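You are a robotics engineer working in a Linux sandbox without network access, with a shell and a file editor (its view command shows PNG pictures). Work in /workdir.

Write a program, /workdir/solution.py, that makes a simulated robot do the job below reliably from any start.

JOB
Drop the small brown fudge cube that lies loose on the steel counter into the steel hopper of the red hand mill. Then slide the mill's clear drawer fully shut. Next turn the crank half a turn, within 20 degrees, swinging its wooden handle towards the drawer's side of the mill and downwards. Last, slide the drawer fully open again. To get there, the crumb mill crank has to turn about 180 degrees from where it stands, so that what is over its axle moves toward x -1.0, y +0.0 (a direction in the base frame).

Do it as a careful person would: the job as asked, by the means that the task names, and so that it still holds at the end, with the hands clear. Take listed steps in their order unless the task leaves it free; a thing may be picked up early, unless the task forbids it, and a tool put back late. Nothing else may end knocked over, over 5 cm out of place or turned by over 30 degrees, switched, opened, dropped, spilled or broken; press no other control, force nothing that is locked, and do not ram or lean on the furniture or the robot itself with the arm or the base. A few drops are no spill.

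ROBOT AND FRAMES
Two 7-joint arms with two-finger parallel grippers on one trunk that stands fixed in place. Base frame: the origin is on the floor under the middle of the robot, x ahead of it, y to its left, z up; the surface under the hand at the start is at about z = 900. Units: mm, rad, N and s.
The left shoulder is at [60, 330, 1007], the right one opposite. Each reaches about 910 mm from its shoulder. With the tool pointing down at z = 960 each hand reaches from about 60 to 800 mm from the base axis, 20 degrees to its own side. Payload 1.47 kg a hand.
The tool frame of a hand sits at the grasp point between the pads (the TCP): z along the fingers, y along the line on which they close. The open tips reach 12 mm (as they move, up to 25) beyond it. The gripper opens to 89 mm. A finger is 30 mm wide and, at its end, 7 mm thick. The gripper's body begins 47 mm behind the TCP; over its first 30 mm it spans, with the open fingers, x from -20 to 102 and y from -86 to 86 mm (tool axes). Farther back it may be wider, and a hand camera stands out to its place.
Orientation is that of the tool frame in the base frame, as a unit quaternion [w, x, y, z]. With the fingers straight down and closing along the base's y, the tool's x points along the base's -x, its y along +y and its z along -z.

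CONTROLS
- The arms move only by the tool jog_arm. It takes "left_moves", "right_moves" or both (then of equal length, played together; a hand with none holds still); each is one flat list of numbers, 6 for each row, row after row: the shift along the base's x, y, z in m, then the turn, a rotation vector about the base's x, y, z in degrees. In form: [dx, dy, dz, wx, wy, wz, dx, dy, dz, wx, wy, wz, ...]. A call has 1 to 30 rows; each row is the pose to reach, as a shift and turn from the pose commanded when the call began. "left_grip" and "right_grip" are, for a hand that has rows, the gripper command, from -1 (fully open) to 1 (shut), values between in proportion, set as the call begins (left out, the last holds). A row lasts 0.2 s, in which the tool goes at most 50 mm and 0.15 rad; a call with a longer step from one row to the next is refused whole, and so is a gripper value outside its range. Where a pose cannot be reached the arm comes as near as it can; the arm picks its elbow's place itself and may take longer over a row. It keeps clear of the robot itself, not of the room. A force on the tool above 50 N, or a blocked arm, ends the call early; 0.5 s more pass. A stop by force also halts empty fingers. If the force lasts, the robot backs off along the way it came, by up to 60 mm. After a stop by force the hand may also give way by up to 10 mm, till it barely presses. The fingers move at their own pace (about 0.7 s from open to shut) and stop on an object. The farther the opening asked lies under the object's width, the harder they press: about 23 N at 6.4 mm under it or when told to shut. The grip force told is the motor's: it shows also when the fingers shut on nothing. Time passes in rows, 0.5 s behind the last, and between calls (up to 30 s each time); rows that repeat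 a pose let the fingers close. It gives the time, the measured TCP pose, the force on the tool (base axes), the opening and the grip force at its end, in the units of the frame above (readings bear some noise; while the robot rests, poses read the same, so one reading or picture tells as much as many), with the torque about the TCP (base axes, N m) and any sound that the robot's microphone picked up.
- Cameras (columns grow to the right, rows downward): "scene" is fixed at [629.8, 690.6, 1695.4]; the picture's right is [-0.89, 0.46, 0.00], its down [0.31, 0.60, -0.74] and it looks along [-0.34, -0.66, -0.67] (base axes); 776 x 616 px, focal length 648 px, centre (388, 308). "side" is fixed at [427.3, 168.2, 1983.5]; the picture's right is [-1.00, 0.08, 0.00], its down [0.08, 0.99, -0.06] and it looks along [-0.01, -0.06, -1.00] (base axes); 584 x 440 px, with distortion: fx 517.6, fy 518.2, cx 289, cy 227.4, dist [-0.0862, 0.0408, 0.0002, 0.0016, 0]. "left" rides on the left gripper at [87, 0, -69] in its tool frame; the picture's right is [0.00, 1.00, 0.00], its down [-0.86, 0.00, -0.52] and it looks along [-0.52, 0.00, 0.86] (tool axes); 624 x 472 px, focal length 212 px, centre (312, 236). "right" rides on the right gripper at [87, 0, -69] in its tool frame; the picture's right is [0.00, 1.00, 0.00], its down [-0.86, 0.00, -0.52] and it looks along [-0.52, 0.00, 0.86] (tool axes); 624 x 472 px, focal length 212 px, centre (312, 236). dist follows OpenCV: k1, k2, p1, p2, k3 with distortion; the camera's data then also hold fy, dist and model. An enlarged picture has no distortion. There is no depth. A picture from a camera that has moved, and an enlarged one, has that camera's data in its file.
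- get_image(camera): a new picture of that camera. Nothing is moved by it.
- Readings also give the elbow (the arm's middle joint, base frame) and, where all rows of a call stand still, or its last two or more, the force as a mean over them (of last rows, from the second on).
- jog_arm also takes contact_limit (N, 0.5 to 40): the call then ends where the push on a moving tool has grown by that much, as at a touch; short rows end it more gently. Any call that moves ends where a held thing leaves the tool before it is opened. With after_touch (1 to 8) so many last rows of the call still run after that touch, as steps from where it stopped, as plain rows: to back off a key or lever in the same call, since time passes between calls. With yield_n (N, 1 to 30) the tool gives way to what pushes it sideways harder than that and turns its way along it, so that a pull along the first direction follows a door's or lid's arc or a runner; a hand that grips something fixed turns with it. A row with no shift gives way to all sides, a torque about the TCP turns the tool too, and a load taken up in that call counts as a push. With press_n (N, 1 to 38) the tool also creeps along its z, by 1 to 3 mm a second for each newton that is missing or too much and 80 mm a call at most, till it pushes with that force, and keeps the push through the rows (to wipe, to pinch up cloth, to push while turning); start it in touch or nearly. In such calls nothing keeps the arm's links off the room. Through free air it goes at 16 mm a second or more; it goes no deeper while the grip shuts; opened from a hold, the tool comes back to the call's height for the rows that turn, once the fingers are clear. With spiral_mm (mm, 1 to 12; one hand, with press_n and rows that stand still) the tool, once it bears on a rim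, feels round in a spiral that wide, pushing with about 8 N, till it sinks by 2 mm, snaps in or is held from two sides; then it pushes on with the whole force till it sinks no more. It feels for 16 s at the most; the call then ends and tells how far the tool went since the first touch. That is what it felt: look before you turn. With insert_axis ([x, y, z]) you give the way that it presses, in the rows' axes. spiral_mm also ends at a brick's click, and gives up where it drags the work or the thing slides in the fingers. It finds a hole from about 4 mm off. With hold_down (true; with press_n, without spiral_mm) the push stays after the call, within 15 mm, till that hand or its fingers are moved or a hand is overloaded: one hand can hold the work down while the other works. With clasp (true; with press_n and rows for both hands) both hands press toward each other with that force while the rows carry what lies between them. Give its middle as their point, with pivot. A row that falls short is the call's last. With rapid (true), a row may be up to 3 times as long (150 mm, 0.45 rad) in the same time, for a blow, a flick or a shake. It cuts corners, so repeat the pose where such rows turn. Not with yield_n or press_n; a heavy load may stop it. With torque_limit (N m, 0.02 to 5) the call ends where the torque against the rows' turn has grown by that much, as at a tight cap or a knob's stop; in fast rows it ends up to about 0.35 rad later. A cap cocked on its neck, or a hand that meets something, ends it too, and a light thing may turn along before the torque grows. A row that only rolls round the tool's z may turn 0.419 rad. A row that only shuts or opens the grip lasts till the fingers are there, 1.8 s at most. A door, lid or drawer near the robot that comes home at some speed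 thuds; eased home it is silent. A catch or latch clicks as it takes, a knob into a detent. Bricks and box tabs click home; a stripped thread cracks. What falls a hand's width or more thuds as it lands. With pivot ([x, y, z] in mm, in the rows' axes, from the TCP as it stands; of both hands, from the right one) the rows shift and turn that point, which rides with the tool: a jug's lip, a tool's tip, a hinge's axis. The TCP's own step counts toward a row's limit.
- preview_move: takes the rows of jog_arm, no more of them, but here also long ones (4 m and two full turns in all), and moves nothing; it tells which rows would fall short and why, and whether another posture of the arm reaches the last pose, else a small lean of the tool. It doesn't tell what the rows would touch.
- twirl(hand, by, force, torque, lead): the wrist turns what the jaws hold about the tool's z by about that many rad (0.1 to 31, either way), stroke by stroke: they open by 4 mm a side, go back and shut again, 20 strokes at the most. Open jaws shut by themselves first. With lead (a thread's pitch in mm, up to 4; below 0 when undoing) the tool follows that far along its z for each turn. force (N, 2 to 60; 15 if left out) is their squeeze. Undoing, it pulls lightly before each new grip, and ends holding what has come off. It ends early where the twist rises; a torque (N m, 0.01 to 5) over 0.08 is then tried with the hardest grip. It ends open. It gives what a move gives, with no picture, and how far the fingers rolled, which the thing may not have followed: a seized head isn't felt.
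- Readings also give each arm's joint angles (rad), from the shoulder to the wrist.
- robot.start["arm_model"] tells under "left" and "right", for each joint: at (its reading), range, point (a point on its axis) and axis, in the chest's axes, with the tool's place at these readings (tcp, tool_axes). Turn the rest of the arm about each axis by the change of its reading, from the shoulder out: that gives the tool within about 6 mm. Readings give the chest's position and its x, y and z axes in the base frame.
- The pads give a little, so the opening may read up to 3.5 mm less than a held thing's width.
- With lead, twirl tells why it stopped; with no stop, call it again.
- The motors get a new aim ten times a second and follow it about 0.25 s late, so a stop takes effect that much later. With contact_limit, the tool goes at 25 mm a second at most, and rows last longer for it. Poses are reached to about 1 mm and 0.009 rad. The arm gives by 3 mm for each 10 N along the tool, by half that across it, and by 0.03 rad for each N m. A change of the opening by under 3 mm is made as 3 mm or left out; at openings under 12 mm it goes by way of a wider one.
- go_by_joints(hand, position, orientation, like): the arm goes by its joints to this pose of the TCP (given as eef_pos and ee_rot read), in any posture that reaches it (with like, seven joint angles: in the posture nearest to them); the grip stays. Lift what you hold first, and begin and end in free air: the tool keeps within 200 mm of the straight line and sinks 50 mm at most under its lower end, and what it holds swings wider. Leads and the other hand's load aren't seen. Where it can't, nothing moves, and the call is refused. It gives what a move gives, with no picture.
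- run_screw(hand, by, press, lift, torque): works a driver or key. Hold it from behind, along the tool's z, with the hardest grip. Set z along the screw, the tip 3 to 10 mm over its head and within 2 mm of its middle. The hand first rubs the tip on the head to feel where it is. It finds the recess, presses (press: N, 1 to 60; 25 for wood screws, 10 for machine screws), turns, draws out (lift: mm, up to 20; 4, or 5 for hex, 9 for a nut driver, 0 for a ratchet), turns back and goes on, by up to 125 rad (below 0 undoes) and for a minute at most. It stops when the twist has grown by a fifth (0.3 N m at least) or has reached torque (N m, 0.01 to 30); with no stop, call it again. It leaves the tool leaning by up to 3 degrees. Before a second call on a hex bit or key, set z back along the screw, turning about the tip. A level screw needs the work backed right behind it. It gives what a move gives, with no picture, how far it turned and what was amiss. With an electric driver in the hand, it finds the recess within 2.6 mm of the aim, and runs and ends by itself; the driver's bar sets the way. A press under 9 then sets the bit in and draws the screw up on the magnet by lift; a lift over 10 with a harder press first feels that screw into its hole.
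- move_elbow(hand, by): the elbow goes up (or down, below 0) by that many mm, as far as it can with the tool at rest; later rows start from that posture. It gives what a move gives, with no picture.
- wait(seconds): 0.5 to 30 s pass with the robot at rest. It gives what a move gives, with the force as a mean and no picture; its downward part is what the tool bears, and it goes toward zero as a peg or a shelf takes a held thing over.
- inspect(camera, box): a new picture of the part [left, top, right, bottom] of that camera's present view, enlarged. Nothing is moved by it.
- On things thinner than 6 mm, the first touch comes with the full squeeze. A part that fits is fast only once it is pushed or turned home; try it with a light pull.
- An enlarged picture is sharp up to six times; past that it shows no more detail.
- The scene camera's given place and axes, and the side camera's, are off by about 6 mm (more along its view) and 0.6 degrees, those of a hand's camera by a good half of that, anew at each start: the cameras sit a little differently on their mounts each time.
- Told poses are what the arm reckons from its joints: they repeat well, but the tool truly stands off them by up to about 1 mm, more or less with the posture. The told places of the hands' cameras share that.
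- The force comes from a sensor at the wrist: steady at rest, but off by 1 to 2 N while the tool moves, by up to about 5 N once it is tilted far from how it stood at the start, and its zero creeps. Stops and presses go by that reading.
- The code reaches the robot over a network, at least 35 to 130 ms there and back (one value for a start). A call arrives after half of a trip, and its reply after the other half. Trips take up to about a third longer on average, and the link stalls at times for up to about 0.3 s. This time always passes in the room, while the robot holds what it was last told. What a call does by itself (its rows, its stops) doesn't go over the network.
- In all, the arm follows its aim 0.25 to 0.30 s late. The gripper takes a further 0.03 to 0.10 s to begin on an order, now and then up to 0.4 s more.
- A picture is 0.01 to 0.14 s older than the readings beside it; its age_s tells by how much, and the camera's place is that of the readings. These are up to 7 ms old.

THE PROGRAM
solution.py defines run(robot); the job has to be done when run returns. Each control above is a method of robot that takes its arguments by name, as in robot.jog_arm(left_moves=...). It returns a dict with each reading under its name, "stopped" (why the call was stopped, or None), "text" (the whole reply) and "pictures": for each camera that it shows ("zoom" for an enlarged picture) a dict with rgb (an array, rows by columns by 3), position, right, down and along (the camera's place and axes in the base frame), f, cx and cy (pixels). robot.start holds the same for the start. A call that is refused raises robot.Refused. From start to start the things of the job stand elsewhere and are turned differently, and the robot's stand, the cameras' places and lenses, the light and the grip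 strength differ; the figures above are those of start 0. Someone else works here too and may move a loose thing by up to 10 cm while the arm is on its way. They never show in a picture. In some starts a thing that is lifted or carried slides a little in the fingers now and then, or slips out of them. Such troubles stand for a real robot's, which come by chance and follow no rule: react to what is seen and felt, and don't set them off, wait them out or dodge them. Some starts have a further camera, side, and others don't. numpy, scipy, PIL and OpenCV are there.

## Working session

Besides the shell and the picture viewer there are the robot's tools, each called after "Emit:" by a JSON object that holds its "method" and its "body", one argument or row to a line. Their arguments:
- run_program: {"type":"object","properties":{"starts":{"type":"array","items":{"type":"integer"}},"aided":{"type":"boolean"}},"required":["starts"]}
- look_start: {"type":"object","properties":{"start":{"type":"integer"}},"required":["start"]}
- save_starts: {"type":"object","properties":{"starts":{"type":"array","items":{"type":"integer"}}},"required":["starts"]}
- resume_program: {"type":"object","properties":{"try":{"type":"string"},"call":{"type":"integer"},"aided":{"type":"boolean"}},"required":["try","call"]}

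Start 0 reads:
t: 0.0
left_eef_pos: [239.3, 212.9, 1330.1]
left_ee_rot: [0.0, 0.0, 1.0, 0.0]
left_ft_force: [0.0, 0.0, 0.0]
left_wrist_torque: [0.0, 0.0, 0.0]
left_gripper_width: 88.8
left_gripper_force: 0.0
left_joint angles: [0.929, -0.435, -0.162, 1.286, -0.091, 2.283, -2.417]
left_elbow: [20.9, 396.0, 1295.0]
right_eef_pos: [315.2, -60.0, 1329.4]
right_ee_rot: [0.0, 0.002, 1.0, -0.001]
right_ft_force: [0.0, 0.0, 0.0]
right_wrist_torque: [0.0, 0.0, 0.0]
right_gripper_width: 88.8
right_gripper_force: 0.1
right_joint angles: [0.801, 0.138, 0.016, 0.702, -0.003, 2.302, -2.323]
right_elbow: [124.0, -262.9, 1290.0]
chest position: [-0.0, -0.0, 1007.0]
chest axes: [[1.0, 0.0, 0.0], [0.0, 1.0, 0.0], [0.0, 0.0, 1.0]]
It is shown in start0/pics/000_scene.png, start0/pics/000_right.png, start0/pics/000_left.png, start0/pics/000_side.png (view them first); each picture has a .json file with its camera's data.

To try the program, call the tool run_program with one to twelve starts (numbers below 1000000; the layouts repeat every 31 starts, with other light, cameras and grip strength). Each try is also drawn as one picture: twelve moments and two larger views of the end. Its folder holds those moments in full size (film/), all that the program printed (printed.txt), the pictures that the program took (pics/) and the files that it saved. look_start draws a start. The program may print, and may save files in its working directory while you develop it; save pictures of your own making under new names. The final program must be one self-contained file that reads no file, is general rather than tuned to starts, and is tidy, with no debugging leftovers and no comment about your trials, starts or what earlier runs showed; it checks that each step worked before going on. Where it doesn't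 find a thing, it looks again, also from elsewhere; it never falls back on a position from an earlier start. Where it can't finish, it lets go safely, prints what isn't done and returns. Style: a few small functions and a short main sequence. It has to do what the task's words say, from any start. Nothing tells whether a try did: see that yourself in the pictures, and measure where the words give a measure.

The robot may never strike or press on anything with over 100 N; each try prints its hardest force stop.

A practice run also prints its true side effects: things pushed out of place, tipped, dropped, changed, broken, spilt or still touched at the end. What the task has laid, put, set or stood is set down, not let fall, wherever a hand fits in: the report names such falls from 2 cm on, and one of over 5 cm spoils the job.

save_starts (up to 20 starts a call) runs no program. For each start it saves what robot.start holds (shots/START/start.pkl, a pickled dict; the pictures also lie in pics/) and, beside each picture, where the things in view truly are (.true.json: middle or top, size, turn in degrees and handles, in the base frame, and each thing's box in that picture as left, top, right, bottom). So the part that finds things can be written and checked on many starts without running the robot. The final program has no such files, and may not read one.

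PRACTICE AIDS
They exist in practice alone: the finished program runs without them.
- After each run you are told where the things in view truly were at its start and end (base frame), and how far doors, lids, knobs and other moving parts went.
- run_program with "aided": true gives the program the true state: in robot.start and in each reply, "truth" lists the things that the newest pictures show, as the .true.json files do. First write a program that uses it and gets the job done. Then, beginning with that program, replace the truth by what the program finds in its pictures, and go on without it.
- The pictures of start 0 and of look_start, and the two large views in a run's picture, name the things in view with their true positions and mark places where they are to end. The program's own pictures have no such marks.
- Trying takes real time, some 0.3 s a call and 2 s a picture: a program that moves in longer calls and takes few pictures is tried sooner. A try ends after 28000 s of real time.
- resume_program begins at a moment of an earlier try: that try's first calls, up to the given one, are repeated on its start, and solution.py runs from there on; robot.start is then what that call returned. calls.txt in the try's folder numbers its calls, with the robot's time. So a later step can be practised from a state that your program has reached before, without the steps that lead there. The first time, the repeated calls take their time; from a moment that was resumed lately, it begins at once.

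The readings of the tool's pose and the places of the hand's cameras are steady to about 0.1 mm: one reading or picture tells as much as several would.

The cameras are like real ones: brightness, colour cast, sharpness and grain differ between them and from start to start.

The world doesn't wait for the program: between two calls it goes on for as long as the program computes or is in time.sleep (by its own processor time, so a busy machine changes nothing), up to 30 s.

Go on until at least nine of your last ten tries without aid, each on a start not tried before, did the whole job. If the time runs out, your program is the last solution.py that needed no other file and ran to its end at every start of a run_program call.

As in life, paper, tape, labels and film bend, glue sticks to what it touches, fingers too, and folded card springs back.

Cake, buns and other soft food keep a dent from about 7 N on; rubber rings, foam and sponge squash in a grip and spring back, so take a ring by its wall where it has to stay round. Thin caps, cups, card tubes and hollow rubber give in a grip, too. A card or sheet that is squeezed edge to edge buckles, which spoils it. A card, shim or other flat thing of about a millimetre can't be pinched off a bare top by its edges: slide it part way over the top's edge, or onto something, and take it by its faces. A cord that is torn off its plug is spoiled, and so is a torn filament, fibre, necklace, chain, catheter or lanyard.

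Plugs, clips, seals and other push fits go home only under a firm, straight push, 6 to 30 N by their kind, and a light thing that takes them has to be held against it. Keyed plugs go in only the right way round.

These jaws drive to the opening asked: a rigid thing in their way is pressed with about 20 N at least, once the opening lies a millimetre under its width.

```bash
cd /workdir; ls -laR . | head -50; for f in start0/pics/*.json; do echo $f; cat $f; echo; done; nproc; free -g; python3 -c "import cv2, scipy, numpy, sys; print(cv2.__version__, scipy.__version__, numpy.__version__, sys.version)"
```

```text
.:
total 16
drwxr-xr-x  4 agent agent 4096 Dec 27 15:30 .
drwxr-xr-x 22 root  root  4096 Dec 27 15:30 ..
drwxr-xr-x  2 agent agent 4096 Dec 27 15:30 pics
drwxr-xr-x  3 agent agent 4096 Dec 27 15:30 start0

./pics:
total 8
drwxr-xr-x 2 agent agent 4096 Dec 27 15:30 .
drwxr-xr-x 4 agent agent 4096 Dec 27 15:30 ..

./start0:
total 12
drwxr-xr-x 3 agent agent 4096 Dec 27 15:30 .
drwxr-xr-x 4 agent agent 4096 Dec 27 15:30 ..
drwxr-xr-x 2 agent agent 4096 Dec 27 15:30 pics

./start0/pics:
total 1844
drwxr-xr-x 2 agent agent   4096 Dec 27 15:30 .
drwxr-xr-x 3 agent agent   4096 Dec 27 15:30 ..
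-rw-r--r-- 1 agent agent    192 Jan  1  1970 000_left.json
-rw-r--r-- 1 agent agent 424832 Jan  1  1970 000_left.png
-rw-r--r-- 1 agent agent    195 Jan  1  1970 000_right.json
-rw-r--r-- 1 agent agent 364619 Jan  1  1970 000_right.png
-rw-r--r-- 1 agent agent    196 Jan  1  1970 000_scene.json
-rw-r--r-- 1 agent agent 695836 Jan  1  1970 000_scene.png
-rw-r--r-- 1 agent agent    273 Jan  1  1970 000_side.json
-rw-r--r-- 1 agent agent 369159 Jan  1  1970 000_side.png
start0/pics/000_left.json
{"position": [152.6, 213.5, 1398.5], "right": [0.0013, 1.0, 0.001], "down": [0.8557, -0.0016, 0.5175], "along": [0.5175, 0.0002, -0.8557], "f": 212.4, "cx": 312.0, "cy": 236.0, "age_s": 0.027}
start0/pics/000_right.json
{"position": [227.4, -60.8, 1399.3], "right": [0.0047, 1.0, -0.0008], "down": [0.8555, -0.0036, 0.5178], "along": [0.5178, -0.0032, -0.8555], "f": 212.4, "cx": 312.0, "cy": 236.0, "age_s": 0.031}
start0/pics/000_scene.json
{"position": [629.8, 690.6, 1695.4], "right": [-0.8894, 0.4571, 0.0], "down": [0.3061, 0.5955, -0.7427], "along": [-0.3395, -0.6606, -0.6696], "f": 648.2, "cx": 388.0, "cy": 308.0, "age_s": 0.019}
start0/pics/000_side.json
{"position": [427.3, 168.2, 1983.5], "right": [-0.9965, 0.083, 0.0], "down": [0.0829, 0.9945, -0.0643], "along": [-0.0053, -0.0641, -0.9979], "f": 517.6, "cx": 289.0, "cy": 227.4, "fy": 518.2, "dist": [-0.0862, 0.0408, 0.0002, 0.0016, 0], "model": "radial", "age_s": 0.029}
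2
               total        used        free      shared  buff/cache   available
Mem:               3           0           3           0           0           3
Swap:              0           0           0
4.12.0 1.16.1 2.3.5 3.13.15 (main, Aug  5 2026, 12:25:43) [GCC 15.3.0]
```

View /workdir/start0/pics/000_scene.png

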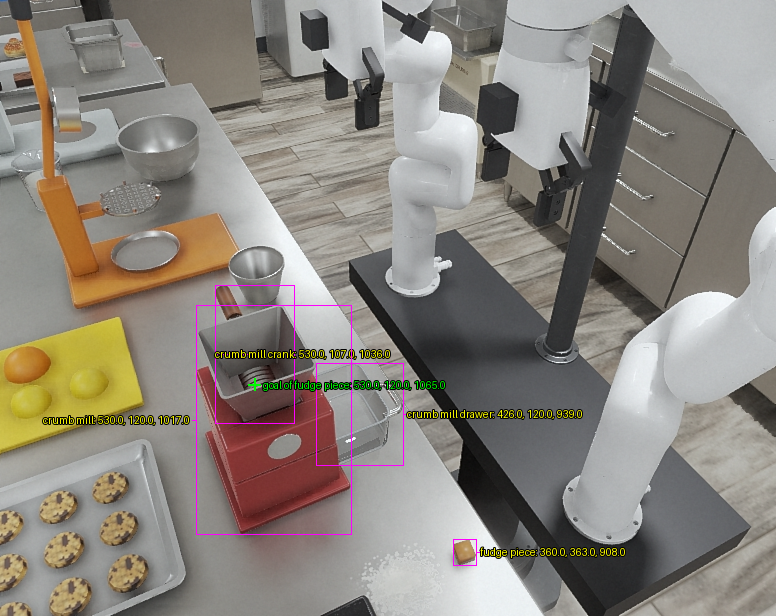

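View /workdir/start0/pics/000_right.png

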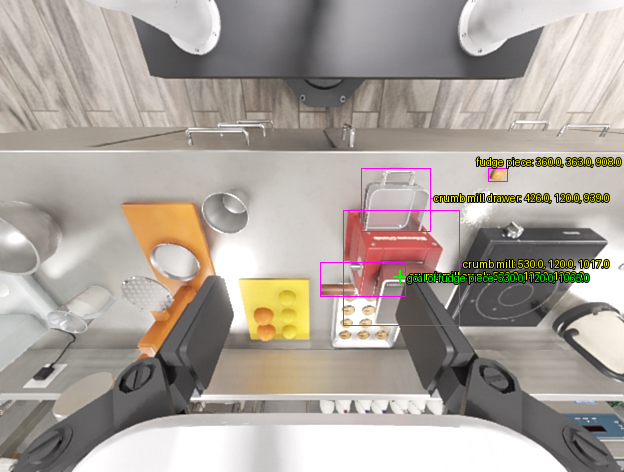

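View /workdir/start0/pics/000_left.png

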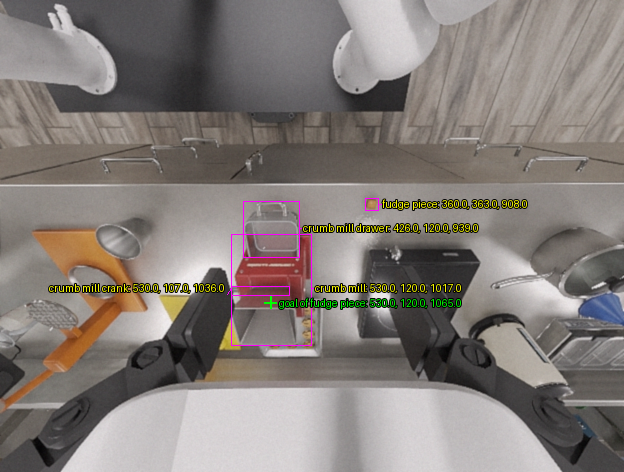

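View /workdir/start0/pics/000_side.png

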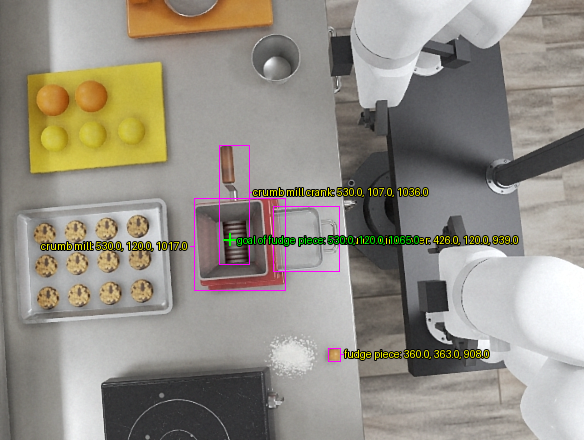

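Emit:
{"method": "save_starts", "body": {
  "starts": [0,1,2,3,4,5,6,7,8,9,10,11,12,13,14,15,16,17,18,19]
}}

```text
shots/0: start.pkl, pics/000_scene.true.json, pics/000_right.true.json, pics/000_left.true.json, pics/000_side.true.json
shots/1: start.pkl, pics/000_scene.true.json, pics/000_right.true.json, pics/000_left.true.json, pics/000_side.true.json
shots/2: start.pkl, pics/000_scene.true.json, pics/000_right.true.json, pics/000_left.true.json, pics/000_side.true.json
shots/3: start.pkl, pics/000_scene.true.json, pics/000_right.true.json, pics/000_left.true.json, pics/000_side.true.json
shots/4: start.pkl, pics/000_scene.true.json, pics/000_right.true.json, pics/000_left.true.json, pics/000_side.true.json
shots/5: start.pkl, pics/000_scene.true.json, pics/000_right.true.json, pics/000_left.true.json, pics/000_side.true.json
shots/6: start.pkl, pics/000_scene.true.json, pics/000_right.true.json, pics/000_left.true.json, pics/000_side.true.json
shots/7: start.pkl, pics/000_scene.true.json, pics/000_right.true.json, pics/000_left.true.json, pics/000_side.true.json
shots/8: start.pkl, pics/000_scene.true.json, pics/000_right.true.json, pics/000_left.true.json, pics/000_side.true.json
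shots/9: start.pkl, pics/000_scene.true.json, pics/000_right.true.json, pics/000_left.true.json, pics/000_side.true.json
shots/10: start.pkl, pics/000_scene.true.json, pics/000_right.true.json, pics/000_left.true.json, pics/000_side.true.json
shots/11: start.pkl, pics/000_scene.true.json, pics/000_right.true.json, pics/000_left.true.json, pics/000_side.true.json
shots/12: start.pkl, pics/000_scene.true.json, pics/000_right.true.json, pics/000_left.true.json, pics/000_side.true.json
shots/13: start.pkl, pics/000_scene.true.json, pics/000_right.true.json, pics/000_left.true.json, pics/000_side.true.json
shots/14: start.pkl, pics/000_scene.true.json, pics/000_right.true.json, pics/000_left.true.json, pics/000_side.true.json
shots/15: start.pkl, pics/000_scene.true.json, pics/000_right.true.json, pics/000_left.true.json, pics/000_side.true.json
shots/16: start.pkl, pics/000_scene.true.json, pics/000_right.true.json, pics/000_left.true.json, pics/000_side.true.json
shots/17: start.pkl, pics/000_scene.true.json, pics/000_right.true.json, pics/000_left.true.json, pics/000_side.true.json
shots/18: start.pkl, pics/000_scene.true.json, pics/000_right.true.json, pics/000_left.true.json, pics/000_side.true.json
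shots/19: start.pkl, pics/000_scene.true.json, pics/000_right.true.json, pics/000_left.true.json, pics/000_side.true.json
```

```bash
cd /workdir; ls shots/0 shots/0/pics; cat shots/0/pics/000_scene.true.json; echo; python3 -c "
import pickle
s=pickle.load(open('shots/0/start.pkl','rb'))
for k,v in s.items():
    if k=='pictures':
        for c,p in v.items(): print(c,{a:(b if a!='rgb' else b.shape) for a,b in p.items()})
    else: print(k,repr(v))
"
```

```text
shots/0:
pics
start.pkl

shots/0/pics:
000_left.json
000_left.png
000_left.true.json
000_right.json
000_right.png
000_right.true.json
000_scene.json
000_scene.png
000_scene.true.json
000_side.json
000_side.png
000_side.true.json
{"time_s": 0.0, "things": [{"name": "fudge piece", "centre": [360.0, 363.0, 908.0], "size": [22.0, 22.0, 16.0], "yaw": 171.0, "tilt": 0, "foot_top_z": [900.0, 916.0], "box": [453, 539, 476, 565]}, {"name": "crumb mill hopper", "top": [530.0, 120.0, 1065.0], "size": [80.0, 70.0], "yaw": -90.0}, {"name": "crumb mill drawer", "centre": [426.0, 120.0, 939.0], "handles": [[340.0, 120.0, 950.0]], "moves": "slides", "axis": [-1.0, 0.0, 0.0], "now": 90.0, "shut_open": [0.0, 90.0], "box": [316, 363, 403, 465]}, {"name": "crumb mill crank", "centre": [530.0, 107.0, 1036.0], "handles": [[530.0, -15.0, 1100.0]], "moves": "turns", "axis": [0.0, -1.0, 0.0], "pivot": [530.0, 30.0, 1030.0], "now": 0.0, "shut_open": [0.0, 360.0], "box": [215, 285, 294, 423]}, {"name": "crumb mill", "centre": [530.0, 120.0, 1017.0], "size": [180.0, 160.0, 235.0], "yaw": -90.0, "tilt": 0, "foot_top_z": [900.0, 1135.0], "box": [196, 305, 351, 534]}]}
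stopped None
text 't: 0.0\nleft_eef_pos: [239.3, 212.9, 1330.1]\nleft_ee_rot: [0.0, 0.0, 1.0, 0.0]\nleft_ft_force: [0.0, 0.0, 0.0]\nleft_wrist_torque: [0.0, 0.0, 0.0]\nleft_gripper_width: 88.8\nleft_gripper_force: 0.0\nleft_joint angles: [0.929, -0.435, -0.162, 1.286, -0.091, 2.283, -2.417]\nleft_elbow: [20.9, 396.0, 1295.0]\nright_eef_pos: [315.2, -60.0, 1329.4]\nright_ee_rot: [0.0, 0.002, 1.0, -0.001]\nright_ft_force: [0.0, 0.0, 0.0]\nright_wrist_torque: [0.0, 0.0, 0.0]\nright_gripper_width: 88.8\nright_gripper_force: 0.1\nright_joint angles: [0.801, 0.138, 0.016, 0.702, -0.003, 2.302, -2.323]\nright_elbow: [124.0, -262.9, 1290.0]\nchest position: [-0.0, -0.0, 1007.0]\nchest axes: [[1.0, 0.0, 0.0], [0.0, 1.0, 0.0], [0.0, 0.0, 1.0]]'
t 0.0
left_eef_pos [239.3, 212.9, 1330.1]
left_ee_rot [0.0, 0.0, 1.0, 0.0]
left_ft_force [0.0, 0.0, 0.0]
left_wrist_torque [0.0, 0.0, 0.0]
left_gripper_width 88.8
left_gripper_force 0.0
left_joint angles [0.929, -0.435, -0.162, 1.286, -0.091, 2.283, -2.417]
left_elbow [20.9, 396.0, 1295.0]
right_eef_pos [315.2, -60.0, 1329.4]
right_ee_rot [0.0, 0.002, 1.0, -0.001]
right_ft_force [0.0, 0.0, 0.0]
right_wrist_torque [0.0, 0.0, 0.0]
right_gripper_width 88.8
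right_gripper_force 0.1
right_joint angles [0.801, 0.138, 0.016, 0.702, -0.003, 2.302, -2.323]
right_elbow [124.0, -262.9, 1290.0]
chest position [-0.0, -0.0, 1007.0]
chest axes [[1.0, 0.0, 0.0], [0.0, 1.0, 0.0], [0.0, 0.0, 1.0]]
scene {'position': array([ 629.8,  690.6, 1695.4]), 'right': array([-0.8894,  0.4571,  0.    ]), 'down': array([ 0.3061,  0.5955, -0.7427]), 'along': array([-0.3395, -0.6606, -0.6696]), 'f': 648.2, 'cx': 388.0, 'cy': 308.0, 'age_s': 0.019, 'rgb': (616, 776, 3)}
right {'position': array([ 227.4,  -60.8, 1399.3]), 'right': array([ 4.7e-03,  1.0e+00, -8.0e-04]), 'down': array([ 0.8555, -0.0036,  0.5178]), 'along': array([ 0.5178, -0.0032, -0.8555]), 'f': 212.4, 'cx': 312.0, 'cy': 236.0, 'age_s': 0.031, 'rgb': (472, 624, 3)}
left {'position': array([ 152.6,  213.5, 1398.5]), 'right': array([0.0013, 1.    , 0.001 ]), 'down': array([ 0.8557, -0.0016,  0.5175]), 'along': array([ 5.175e-01,  2.000e-04, -8.557e-01]), 'f': 212.4, 'cx': 312.0, 'cy': 236.0, 'age_s': 0.027, 'rgb': (472, 624, 3)}
side {'position': array([ 427.3,  168.2, 1983.5]), 'right': array([-0.9965,  0.083 ,  0.    ]), 'down': array([ 0.0829,  0.9945, -0.0643]), 'along': array([-0.0053, -0.0641, -0.9979]), 'f': 517.6, 'cx': 289.0, 'cy': 227.4, 'fy': 518.2, 'dist': array([-0.0862,  0.0408,  0.0002,  0.0016,  0.    ]), 'model': 'radial', 'age_s': 0.029, 'rgb': (440, 584, 3)}
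arm_model {'left': {'at': [0.92939, -0.43441, -0.16162, 1.28666, -0.09041, 2.28272, -2.41798], 'range': [[-3.05433, 3.05433], [-2.02458, 2.05949], [-3.05433, 3.05433], [-0.05236, 3.15905], [-3.05433, 3.05433], [-1.65806, 3.10669], [-3.05433, 3.05433]], 'point': [[60.0, 330.0, 0.0], [60.0, 330.0, 0.0], [-13.8, 428.8, 265.8], [21.1, 396.2, 287.6], [182.3, 263.0, 569.7], [182.3, 263.0, 569.7], [239.2, 212.8, 472.7]], 'axis': [[0.0, 0.0, -1.0], [0.8012, 0.5983, 0.0], [0.2519, -0.3373, -0.9071], [0.7034, 0.7075, -0.0678], [-0.5674, 0.5016, -0.6531], [0.6619, 0.7496, 0.0006], [-0.0001, -0.0007, 1.0]], 'slides': [False, False, False, False, False, False, False], 'tcp': [239.3, 212.9, 322.9], 'tool_axes': [[-1.0, -0.0003, -0.0001], [-0.0003, 1.0, 0.0007], [0.0001, 0.0007, -1.0]]}, 'right': {'at': [0.80163, 0.13858, 0.01641, 0.7011, -0.00419, 2.30244, -2.32356], 'range': [[-3.05433, 3.05433], [-2.02458, 2.05949], [-3.05433, 3.05433], [-0.05236, 3.15905], [-3.05433, 3.05433], [-1.65806, 3.10669], [-3.05433, 3.05433]], 'point': [[60.0, -330.0, 0.0], [60.0, -330.0, 0.0], [88.1, -300.9, 290.2], [123.7, -263.0, 282.9], [263.1, -115.1, 569.3], [263.1, -115.1, 569.3], [315.2, -59.9, 472.3]], 'axis': [[0.0, 0.0, 1.0], [-0.7185, 0.6955, 0.0], [0.096, 0.0992, 0.9904], [-0.7298, 0.6837, 0.0023], [0.51, 0.5422, 0.6677], [-0.7278, 0.6858, -0.0009], [0.0004, -0.0009, -1.0]], 'slides': [False, False, False, False, False, False, False], 'tcp': [315.3, -60.0, 322.5], 'tool_axes': [[-1.0, 0.0029, -0.0004], [0.0029, 1.0, -0.0009], [0.0004, -0.0009, -1.0]]}}
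```

Emit:
{"method": "save_starts", "body": {
  "starts": [20]
}}

```text
shots/20: start.pkl, pics/000_scene.true.json, pics/000_right.true.json, pics/000_left.true.json, pics/000_side.true.json
```

```bash
cd /workdir; cat > summ.py <<'E'
import pickle, json, glob, os
for i in range(40):
    if not os.path.exists(f'shots/{i}'): continue
    s=pickle.load(open(f'shots/{i}/start.pkl','rb'))
    T={}
    for f in glob.glob(f'shots/{i}/pics/*.true.json'):
        for t in json.load(open(f))['things']: T[t['name']]=t
    print(i, list(s['pictures']), 'L',s['left_eef_pos'],'R',s['right_eef_pos'], s['chest position'], s['pictures']['scene']['position'])
    for n,t in T.items(): print('    ',n,{k:v for k,v in t.items() if k not in('name','box','tilt','moves')})
E
python3 summ.py
```

```text
0 ['scene', 'right', 'left', 'side'] L [239.3, 212.9, 1330.1] R [315.2, -60.0, 1329.4] [-0.0, -0.0, 1007.0] [ 629.8  690.6 1695.4]
     fudge piece {'centre': [360.0, 363.0, 908.0], 'size': [22.0, 22.0, 16.0], 'yaw': 171.0, 'foot_top_z': [900.0, 916.0]}
     crumb mill hopper {'top': [530.0, 120.0, 1065.0], 'size': [80.0, 70.0], 'yaw': -90.0}
     crumb mill drawer {'centre': [426.0, 120.0, 939.0], 'handles': [[340.0, 120.0, 950.0]], 'axis': [-1.0, 0.0, 0.0], 'now': 90.0, 'shut_open': [0.0, 90.0]}
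     crumb mill crank {'centre': [530.0, 107.0, 1036.0], 'handles': [[530.0, -15.0, 1100.0]], 'axis': [0.0, -1.0, 0.0], 'pivot': [530.0, 30.0, 1030.0], 'now': 0.0, 'shut_open': [0.0, 360.0]}
     crumb mill {'centre': [530.0, 120.0, 1017.0], 'size': [180.0, 160.0, 235.0], 'yaw': -90.0, 'foot_top_z': [900.0, 1135.0]}
1 ['scene', 'right', 'left', 'side'] L [304.1, 100.9, 1329.7] R [304.7, -99.3, 1330.0] [-0.1, -0.0, 1006.9] [ 335.8  534.2 1804.2]
     fudge piece {'centre': [386.0, 200.0, 908.0], 'size': [22.0, 22.0, 16.0], 'yaw': -116.0, 'foot_top_z': [900.0, 916.0]}
     crumb mill hopper {'top': [580.0, 20.0, 1065.0], 'size': [80.0, 70.0], 'yaw': -90.0}
     crumb mill drawer {'centre': [476.0, 20.0, 939.0], 'handles': [[390.0, 20.0, 950.0]], 'axis': [-1.0, 0.0, 0.0], 'now': 90.0, 'shut_open': [0.0, 90.0]}
     crumb mill crank {'centre': [580.0, 6.0, 1036.0], 'handles': [[580.0, -115.0, 1100.0]], 'axis': [0.0, -1.0, 0.0], 'pivot': [580.0, -70.0, 1030.0], 'now': 0.0, 'shut_open': [0.0, 360.0]}
     crumb mill {'centre': [580.0, 20.0, 1017.0], 'size': [180.0, 160.0, 235.0], 'yaw': -90.0, 'foot_top_z': [900.0, 1135.0]}
2 ['scene', 'right', 'left', 'side'] L [311.8, 72.7, 1330.2] R [243.0, -208.7, 1329.6] [-0.0, -0.1, 1006.9] [ 435.5  587.9 1691.6]
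     fudge piece {'centre': [507.0, 70.0, 908.0], 'size': [22.0, 22.0, 16.0], 'yaw': 50.0, 'foot_top_z': [900.0, 916.0]}
     crumb mill hopper {'top': [480.0, -80.0, 1065.0], 'size': [80.0, 70.0], 'yaw': -90.0}
     crumb mill drawer {'centre': [376.0, -80.0, 939.0], 'handles': [[290.0, -80.0, 950.0]], 'axis': [-1.0, 0.0, 0.0], 'now': 90.0, 'shut_open': [0.0, 90.0]}
     crumb mill crank {'centre': [480.0, -94.0, 1036.0], 'handles': [[480.0, -215.0, 1100.0]], 'axis': [0.0, -1.0, 0.0], 'pivot': [480.0, -170.0, 1030.0], 'now': 0.0, 'shut_open': [0.0, 360.0]}
     crumb mill {'centre': [480.0, -80.0, 1017.0], 'size': [180.0, 160.0, 235.0], 'yaw': -90.0, 'foot_top_z': [900.0, 1135.0]}
     induction plate heat dial {'centre': [439.0, 240.0, 937.0], 'handles': [[440.0, 240.0, 937.0]], 'axis': [-0.98, 0.0, 0.22], 'pivot': [449.0, 240.0, 934.0], 'now': 210.0, 'shut_open': [210.0, 0.0]}
3 ['scene', 'right', 'left', 'side'] L [293.3, 128.3, 1330.2] R [308.0, -86.0, 1329.7] [-0.0, -0.1, 1006.9] [ 525.6  562.7 1745.2]
     fudge piece {'centre': [376.0, 173.0, 908.0], 'size': [22.0, 22.0, 16.0], 'yaw': -34.0, 'foot_top_z': [900.0, 916.0]}
     crumb mill hopper {'top': [530.0, 70.0, 1065.0], 'size': [80.0, 70.0], 'yaw': -90.0}
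     crumb mill drawer {'centre': [426.0, 70.0, 939.0], 'handles': [[340.0, 70.0, 950.0]], 'axis': [-1.0, 0.0, 0.0], 'now': 90.0, 'shut_open': [0.0, 90.0]}
     crumb mill crank {'centre': [530.0, 56.0, 1036.0], 'handles': [[530.0, -65.0, 1100.0]], 'axis': [0.0, -1.0, 0.0], 'pivot': [530.0, -20.0, 1030.0], 'now': 0.0, 'shut_open': [0.0, 360.0]}
     crumb mill {'centre': [530.0, 70.0, 1017.0], 'size': [180.0, 160.0, 235.0], 'yaw': -90.0, 'foot_top_z': [900.0, 1135.0]}
4 ['scene', 'right', 'left', 'side'] L [253.1, 196.4, 1329.6] R [327.4, -330.1, 1229.4] [-0.2, -0.1, 1007.1] [ 510.9  688.5 1891.1]
     fudge piece {'centre': [492.0, 460.0, 908.0], 'size': [22.0, 22.0, 16.0], 'yaw': 126.0, 'foot_top_z': [900.0, 916.0]}
     crumb mill hopper {'top': [580.0, 120.0, 1065.0], 'size': [80.0, 70.0], 'yaw': -90.0}
     crumb mill drawer {'centre': [476.0, 120.0, 939.0], 'handles': [[390.0, 120.0, 950.0]], 'axis': [-1.0, 0.0, 0.0], 'now': 90.0, 'shut_open': [0.0, 90.0]}
     crumb mill crank {'centre': [580.0, 107.0, 1036.0], 'handles': [[580.0, -15.0, 1100.0]], 'axis': [0.0, -1.0, 0.0], 'pivot': [580.0, 30.0, 1030.0], 'now': 0.0, 'shut_open': [0.0, 360.0]}
     juice beaker {'centre': [478.0, -250.0, 937.0], 'size': [97.0, 98.0, 75.0], 'yaw': -180.0, 'foot_top_z': [900.0, 975.0]}
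     citrus press lever {'centre': [715.0, -440.0, 1280.0], 'handles': [[715.0, -440.0, 1426.0]], 'axis': [0.0, 1.0, 0.0], 'pivot': [765.0, -440.0, 1125.0], 'now': 80.0, 'shut_open': [80.0, 0.0]}
5 ['scene', 'right', 'left', 'side'] L [278.4, 158.9, 1330.1] R [310.8, -74.7, 1330.5] [0.1, -0.1, 1006.8] [ 620.6  841.4 1653.8]
     fudge piece {'centre': [726.0, 283.0, 908.0], 'size': [22.0, 22.0, 16.0], 'yaw': -24.0, 'foot_top_z': [900.0, 916.0]}
     crumb mill drawer {'centre': [476.0, 120.0, 939.0], 'handles': [[390.0, 120.0, 950.0]], 'axis': [-1.0, 0.0, 0.0], 'now': 90.0, 'shut_open': [0.0, 90.0]}
     crumb mill crank {'centre': [580.0, 106.0, 1036.0], 'handles': [[580.0, -15.0, 1100.0]], 'axis': [0.0, -1.0, 0.0], 'pivot': [580.0, 30.0, 1030.0], 'now': 0.0, 'shut_open': [0.0, 360.0]}
6 ['scene', 'right', 'left', 'side'] L [238.4, 214.4, 1330.3] R [327.1, -329.8, 1230.0] [0.0, 0.2, 1007.0] [ 511.5  679.2 1923.2]
     fudge piece {'centre': [390.0, 505.0, 908.0], 'size': [22.0, 22.0, 16.0], 'yaw': -137.0, 'foot_top_z': [900.0, 916.0]}
     crumb mill hopper {'top': [580.0, 120.0, 1065.0], 'size': [80.0, 70.0], 'yaw': -90.0}
     crumb mill drawer {'centre': [476.0, 120.0, 939.0], 'handles': [[390.0, 120.0, 950.0]], 'axis': [-1.0, 0.0, 0.0], 'now': 90.0, 'shut_open': [0.0, 90.0]}
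     crumb mill crank {'centre': [580.0, 107.0, 1036.0], 'handles': [[580.0, -15.0, 1100.0]], 'axis': [0.0, -1.0, 0.0], 'pivot': [580.0, 30.0, 1030.0], 'now': 0.0, 'shut_open': [0.0, 360.0]}
     juice beaker {'centre': [478.0, -250.0, 937.0], 'size': [97.0, 98.0, 75.0], 'yaw': -180.0, 'foot_top_z': [900.0, 975.0]}
     citrus press lever {'centre': [715.0, -440.0, 1280.0], 'handles': [[715.0, -440.0, 1426.0]], 'axis': [0.0, 1.0, 0.0], 'pivot': [765.0, -440.0, 1125.0], 'now': 80.0, 'shut_open': [80.0, 0.0]}
7 ['scene', 'right', 'left', 'side'] L [317.3, 44.4, 1329.6] R [231.4, -222.1, 1329.8] [0.2, -0.0, 1007.1] [ 654.8  457.2 1712.7]
     fudge piece {'centre': [735.0, -100.0, 908.0], 'size': [22.0, 22.0, 16.0], 'yaw': 87.0, 'foot_top_z': [900.0, 916.0]}
     crumb mill hopper {'top': [730.0, -230.0, 1065.0], 'size': [80.0, 70.0], 'yaw': -90.0}
     crumb mill drawer {'centre': [626.0, -230.0, 939.0], 'handles': [[540.0, -230.0, 950.0]], 'axis': [-1.0, 0.0, 0.0], 'now': 90.0, 'shut_open': [0.0, 90.0]}
     crumb mill crank {'centre': [730.0, -244.0, 1036.0], 'handles': [[730.0, -365.0, 1100.0]], 'axis': [0.0, -1.0, 0.0], 'pivot': [730.0, -320.0, 1030.0], 'now': 0.0, 'shut_open': [0.0, 360.0]}
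8 ['scene', 'right', 'left', 'side'] L [251.7, 198.3, 1330.2] R [318.2, -38.4, 1328.6] [-0.0, 0.0, 1006.8] [ 660.1  672.1 1657.1]
     fudge piece {'centre': [438.0, 277.0, 908.0], 'size': [22.0, 22.0, 16.0], 'yaw': -72.0, 'foot_top_z': [900.0, 916.0]}
     crumb mill hopper {'top': [580.0, 120.0, 1065.0], 'size': [80.0, 70.0], 'yaw': -90.0}
     crumb mill drawer {'centre': [476.0, 120.0, 939.0], 'handles': [[390.0, 120.0, 950.0]], 'axis': [-1.0, 0.0, 0.0], 'now': 90.0, 'shut_open': [0.0, 90.0]}
     crumb mill crank {'centre': [580.0, 107.0, 1036.0], 'handles': [[580.0, -15.0, 1100.0]], 'axis': [0.0, -1.0, 0.0], 'pivot': [580.0, 30.0, 1030.0], 'now': 0.0, 'shut_open': [0.0, 360.0]}
9 ['scene', 'right', 'left', 'side'] L [266.6, 177.9, 1329.4] R [308.8, -86.9, 1329.5] [-0.0, 0.0, 1007.1] [ 585.2  552.4 1728.7]
     fudge piece {'centre': [411.0, 168.0, 908.0], 'size': [22.0, 22.0, 16.0], 'yaw': -156.0, 'foot_top_z': [900.0, 916.0]}
     crumb mill hopper {'top': [530.0, 70.0, 1065.0], 'size': [80.0, 70.0], 'yaw': -90.0}
     crumb mill drawer {'centre': [426.0, 70.0, 939.0], 'handles': [[340.0, 70.0, 950.0]], 'axis': [-1.0, 0.0, 0.0], 'now': 90.0, 'shut_open': [0.0, 90.0]}
     crumb mill crank {'centre': [530.0, 56.0, 1036.0], 'handles': [[530.0, -65.0, 1100.0]], 'axis': [0.0, -1.0, 0.0], 'pivot': [530.0, -20.0, 1030.0], 'now': 0.0, 'shut_open': [0.0, 360.0]}
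     crumb mill {'centre': [530.0, 70.0, 1017.0], 'size': [180.0, 160.0, 235.0], 'yaw': -90.0, 'foot_top_z': [900.0, 1135.0]}
10 ['scene', 'right', 'left', 'side'] L [268.1, 175.3, 1329.8] R [315.3, -56.0, 1329.7] [-0.2, -0.0, 1007.0] [ 557.7 -426.2 1750.4]
     fudge piece {'centre': [495.0, 504.0, 908.0], 'size': [22.0, 22.0, 16.0], 'yaw': 117.0, 'foot_top_z': [900.0, 916.0]}
     crumb mill hopper {'top': [580.0, 120.0, 1065.0], 'size': [80.0, 70.0], 'yaw': -90.0}
     crumb mill drawer {'centre': [476.0, 120.0, 939.0], 'handles': [[390.0, 120.0, 950.0]], 'axis': [-1.0, 0.0, 0.0], 'now': 90.0, 'shut_open': [0.0, 90.0]}
     crumb mill crank {'centre': [580.0, 107.0, 1036.0], 'handles': [[580.0, -15.0, 1100.0]], 'axis': [0.0, -1.0, 0.0], 'pivot': [580.0, 30.0, 1030.0], 'now': 0.0, 'shut_open': [0.0, 360.0]}
11 ['scene', 'right', 'left', 'side'] L [299.6, 113.8, 1329.9] R [290.3, -135.1, 1330.3] [0.1, 0.2, 1007.0] [ 253.8  541.1 1897.6]
     fudge piece {'centre': [693.0, 191.0, 908.0], 'size': [22.0, 22.0, 16.0], 'yaw': -155.0, 'foot_top_z': [900.0, 916.0]}
     crumb mill hopper {'top': [530.0, 20.0, 1065.0], 'size': [80.0, 70.0], 'yaw': -90.0}
     crumb mill drawer {'centre': [426.0, 20.0, 939.0], 'handles': [[340.0, 20.0, 950.0]], 'axis': [-1.0, 0.0, 0.0], 'now': 90.0, 'shut_open': [0.0, 90.0]}
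     crumb mill crank {'centre': [530.0, 6.0, 1036.0], 'handles': [[530.0, -115.0, 1100.0]], 'axis': [0.0, -1.0, 0.0], 'pivot': [530.0, -70.0, 1030.0], 'now': 0.0, 'shut_open': [0.0, 360.0]}
     crumb mill {'centre': [530.0, 20.0, 1017.0], 'size': [180.0, 160.0, 235.0], 'yaw': -90.0, 'foot_top_z': [900.0, 1135.0]}
12 ['scene', 'right', 'left', 'side'] L [291.4, 132.6, 1329.5] R [282.7, -151.5, 1329.6] [-0.2, 0.1, 1007.1] [ 195.1  557.7 1780.8]
     fudge piece {'centre': [584.0, 161.0, 908.0], 'size': [22.0, 22.0, 16.0], 'yaw': -51.0, 'foot_top_z': [900.0, 916.0]}
     crumb mill hopper {'top': [580.0, 20.0, 1065.0], 'size': [80.0, 70.0], 'yaw': -90.0}
     crumb mill drawer {'centre': [476.0, 20.0, 939.0], 'handles': [[390.0, 20.0, 950.0]], 'axis': [-1.0, 0.0, 0.0], 'now': 90.0, 'shut_open': [0.0, 90.0]}
     crumb mill crank {'centre': [580.0, 6.0, 1036.0], 'handles': [[580.0, -115.0, 1100.0]], 'axis': [0.0, -1.0, 0.0], 'pivot': [580.0, -70.0, 1030.0], 'now': 0.0, 'shut_open': [0.0, 360.0]}
13 ['scene', 'right', 'left', 'side'] L [278.3, 159.0, 1354.9] R [296.7, -121.0, 1330.0] [-0.1, 0.1, 1007.1] [ 624.3  418.1 1805.6]
     fudge piece {'centre': [351.0, 164.0, 908.0], 'size': [22.0, 22.0, 16.0], 'yaw': -172.0, 'foot_top_z': [900.0, 916.0]}
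     crumb mill hopper {'top': [530.0, 70.0, 1065.0], 'size': [80.0, 70.0], 'yaw': -90.0}
     crumb mill drawer {'centre': [426.0, 70.0, 939.0], 'handles': [[340.0, 70.0, 950.0]], 'axis': [-1.0, 0.0, 0.0], 'now': 90.0, 'shut_open': [0.0, 90.0]}
     crumb mill crank {'centre': [530.0, 56.0, 1036.0], 'handles': [[530.0, -65.0, 1100.0]], 'axis': [0.0, -1.0, 0.0], 'pivot': [530.0, -20.0, 1030.0], 'now': 0.0, 'shut_open': [0.0, 360.0]}
14 ['scene', 'right', 'left', 'side'] L [281.0, 153.7, 1329.6] R [306.3, -92.9, 1330.0] [-0.3, 0.2, 1007.0] [ 669.9  622.1 1674.8]
     fudge piece {'centre': [503.0, 228.0, 908.0], 'size': [22.0, 22.0, 16.0], 'yaw': -107.0, 'foot_top_z': [900.0, 916.0]}
     crumb mill hopper {'top': [530.0, 20.0, 1065.0], 'size': [80.0, 70.0], 'yaw': -90.0}
     crumb mill drawer {'centre': [426.0, 20.0, 939.0], 'handles': [[340.0, 20.0, 950.0]], 'axis': [-1.0, 0.0, 0.0], 'now': 90.0, 'shut_open': [0.0, 90.0]}
     crumb mill crank {'centre': [530.0, 6.0, 1036.0], 'handles': [[530.0, -115.0, 1100.0]], 'axis': [0.0, -1.0, 0.0], 'pivot': [530.0, -70.0, 1030.0], 'now': 0.0, 'shut_open': [0.0, 360.0]}
     crumb mill {'centre': [530.0, 20.0, 1017.0], 'size': [180.0, 160.0, 235.0], 'yaw': -90.0, 'foot_top_z': [900.0, 1135.0]}
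15 ['scene', 'right', 'left', 'side'] L [255.1, 194.3, 1329.8] R [327.0, -329.5, 1229.6] [0.1, -0.0, 1006.9] [ 595.4  597.3 1709.2]
     fudge piece {'centre': [459.0, 238.0, 908.0], 'size': [22.0, 22.0, 16.0], 'yaw': 80.0, 'foot_top_z': [900.0, 916.0]}
     crumb mill hopper {'top': [580.0, 120.0, 1065.0], 'size': [80.0, 70.0], 'yaw': -90.0}
     crumb mill drawer {'centre': [476.0, 120.0, 939.0], 'handles': [[390.0, 120.0, 950.0]], 'axis': [-1.0, 0.0, 0.0], 'now': 90.0, 'shut_open': [0.0, 90.0]}
     crumb mill crank {'centre': [580.0, 107.0, 1036.0], 'handles': [[580.0, -15.0, 1100.0]], 'axis': [0.0, -1.0, 0.0], 'pivot': [580.0, 30.0, 1030.0], 'now': 0.0, 'shut_open': [0.0, 360.0]}
     juice beaker {'centre': [478.0, -250.0, 937.0], 'size': [97.0, 98.0, 75.0], 'yaw': -180.0, 'foot_top_z': [900.0, 975.0]}
     citrus press lever {'centre': [715.0, -440.0, 1280.0], 'handles': [[715.0, -440.0, 1426.0]], 'axis': [0.0, 1.0, 0.0], 'pivot': [765.0, -440.0, 1125.0], 'now': 80.0, 'shut_open': [80.0, 0.0]}
16 ['scene', 'right', 'left', 'side'] L [288.7, 138.8, 1330.1] R [306.6, -92.9, 1330.2] [-0.0, 0.2, 1007.2] [ 606.6  687.5 1732.3]
     fudge piece {'centre': [619.0, 243.0, 908.0], 'size': [22.0, 22.0, 16.0], 'yaw': -142.0, 'foot_top_z': [900.0, 916.0]}
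     crumb mill drawer {'centre': [476.0, 20.0, 939.0], 'handles': [[390.0, 20.0, 950.0]], 'axis': [-1.0, 0.0, 0.0], 'now': 90.0, 'shut_open': [0.0, 90.0]}
     crumb mill crank {'centre': [580.0, 6.0, 1036.0], 'handles': [[580.0, -115.0, 1100.0]], 'axis': [0.0, -1.0, 0.0], 'pivot': [580.0, -70.0, 1030.0], 'now': 0.0, 'shut_open': [0.0, 360.0]}
     crumb mill {'centre': [580.0, 20.0, 1017.0], 'size': [180.0, 160.0, 235.0], 'yaw': -90.0, 'foot_top_z': [900.0, 1135.0]}
17 ['scene', 'right', 'left', 'side'] L [283.9, 148.2, 1330.0] R [309.3, -82.4, 1329.8] [0.1, 0.1, 1007.0] [ 683.3 -345.1 1877.2]
     fudge piece {'centre': [628.0, 218.0, 908.0], 'size': [22.0, 22.0, 16.0], 'yaw': -138.0, 'foot_top_z': [900.0, 916.0]}
     crumb mill hopper {'top': [530.0, 70.0, 1065.0], 'size': [80.0, 70.0], 'yaw': -90.0}
     crumb mill drawer {'centre': [426.0, 70.0, 939.0], 'handles': [[340.0, 70.0, 950.0]], 'axis': [-1.0, 0.0, 0.0], 'now': 90.0, 'shut_open': [0.0, 90.0]}
     crumb mill crank {'centre': [530.0, 56.0, 1036.0], 'handles': [[530.0, -65.0, 1100.0]], 'axis': [0.0, -1.0, 0.0], 'pivot': [530.0, -20.0, 1030.0], 'now': 0.0, 'shut_open': [0.0, 360.0]}
     crumb mill {'centre': [530.0, 70.0, 1017.0], 'size': [180.0, 160.0, 235.0], 'yaw': -90.0, 'foot_top_z': [900.0, 1135.0]}
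18 ['scene', 'right', 'left', 'side'] L [281.8, 152.1, 1329.6] R [291.2, -134.1, 1330.3] [-0.2, 0.1, 1007.0] [ 685.3  963.2 1812.9]
     fudge piece {'centre': [539.0, 178.0, 908.0], 'size': [22.0, 22.0, 16.0], 'yaw': -16.0, 'foot_top_z': [900.0, 916.0]}
     crumb mill hopper {'top': [530.0, 20.0, 1065.0], 'size': [80.0, 70.0], 'yaw': -90.0}
     crumb mill drawer {'centre': [426.0, 20.0, 939.0], 'handles': [[340.0, 20.0, 950.0]], 'axis': [-1.0, 0.0, 0.0], 'now': 90.0, 'shut_open': [0.0, 90.0]}
     crumb mill crank {'centre': [530.0, 6.0, 1036.0], 'handles': [[530.0, -115.0, 1100.0]], 'axis': [0.0, -1.0, 0.0], 'pivot': [530.0, -70.0, 1030.0], 'now': 0.0, 'shut_open': [0.0, 360.0]}
     crumb mill {'centre': [530.0, 20.0, 1017.0], 'size': [180.0, 160.0, 235.0], 'yaw': -90.0, 'foot_top_z': [900.0, 1135.0]}
19 ['scene', 'right', 'left', 'side'] L [302.1, 106.3, 1329.5] R [283.0, -150.2, 1330.0] [0.1, -0.0, 1007.0] [ 703.   483.2 1724.4]
     fudge piece {'centre': [483.0, 152.0, 908.0], 'size': [22.0, 22.0, 16.0], 'yaw': -60.0, 'foot_top_z': [900.0, 916.0]}
     crumb mill hopper {'top': [580.0, 20.0, 1065.0], 'size': [80.0, 70.0], 'yaw': -90.0}
     crumb mill drawer {'centre': [476.0, 20.0, 939.0], 'handles': [[390.0, 20.0, 950.0]], 'axis': [-1.0, 0.0, 0.0], 'now': 90.0, 'shut_open': [0.0, 90.0]}
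     crumb mill crank {'centre': [580.0, 6.0, 1036.0], 'handles': [[580.0, -115.0, 1100.0]], 'axis': [0.0, -1.0, 0.0], 'pivot': [580.0, -70.0, 1030.0], 'now': 0.0, 'shut_open': [0.0, 360.0]}
     crumb mill {'centre': [580.0, 20.0, 1017.0], 'size': [180.0, 160.0, 235.0], 'yaw': -90.0, 'foot_top_z': [900.0, 1135.0]}
20 ['scene', 'right', 'left', 'side'] L [280.3, 154.9, 1329.9] R [300.7, -110.8, 1330.1] [0.1, -0.2, 1007.1] [ 556.9  687.5 1597.2]
     fudge piece {'centre': [465.0, 174.0, 908.0], 'size': [22.0, 22.0, 16.0], 'yaw': -134.0, 'foot_top_z': [900.0, 916.0]}
     crumb mill hopper {'top': [580.0, 70.0, 1065.0], 'size': [80.0, 70.0], 'yaw': -90.0}
     crumb mill drawer {'centre': [476.0, 70.0, 939.0], 'handles': [[390.0, 70.0, 950.0]], 'axis': [-1.0, 0.0, 0.0], 'now': 90.0, 'shut_open': [0.0, 90.0]}
     crumb mill crank {'centre': [580.0, 57.0, 1036.0], 'handles': [[580.0, -65.0, 1100.0]], 'axis': [0.0, -1.0, 0.0], 'pivot': [580.0, -20.0, 1030.0], 'now': 0.0, 'shut_open': [0.0, 360.0]}
```

```bash
cd /workdir; mkdir -p v; cat > mont.py <<'E'
import pickle, sys, numpy as np, cv2
cam=sys.argv[1]; ids=list(map(int,sys.argv[3:]))
ims=[]
for i in ids:
    s=pickle.load(open(f'shots/{i}/start.pkl','rb'))
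    im=s['pictures'][cam]['rgb'][:,:,::-1].copy()
    im=cv2.resize(im,(620,480)); cv2.putText(im,str(i),(5,25),0,0.9,(0,0,255),2); ims.append(im)
while len(ims)%3: ims.append(ims[0]*0)
cv2.imwrite(sys.argv[2],np.vstack([np.hstack(ims[k:k+3]) for k in range(0,len(ims),3)]))
E
python3 mont.py scene v/a.png 1 2 3 4 5 6 7 8 9; python3 mont.py scene v/b.png 10 11 12 13 14 15 16 17 18
```

```text
(no output)
```

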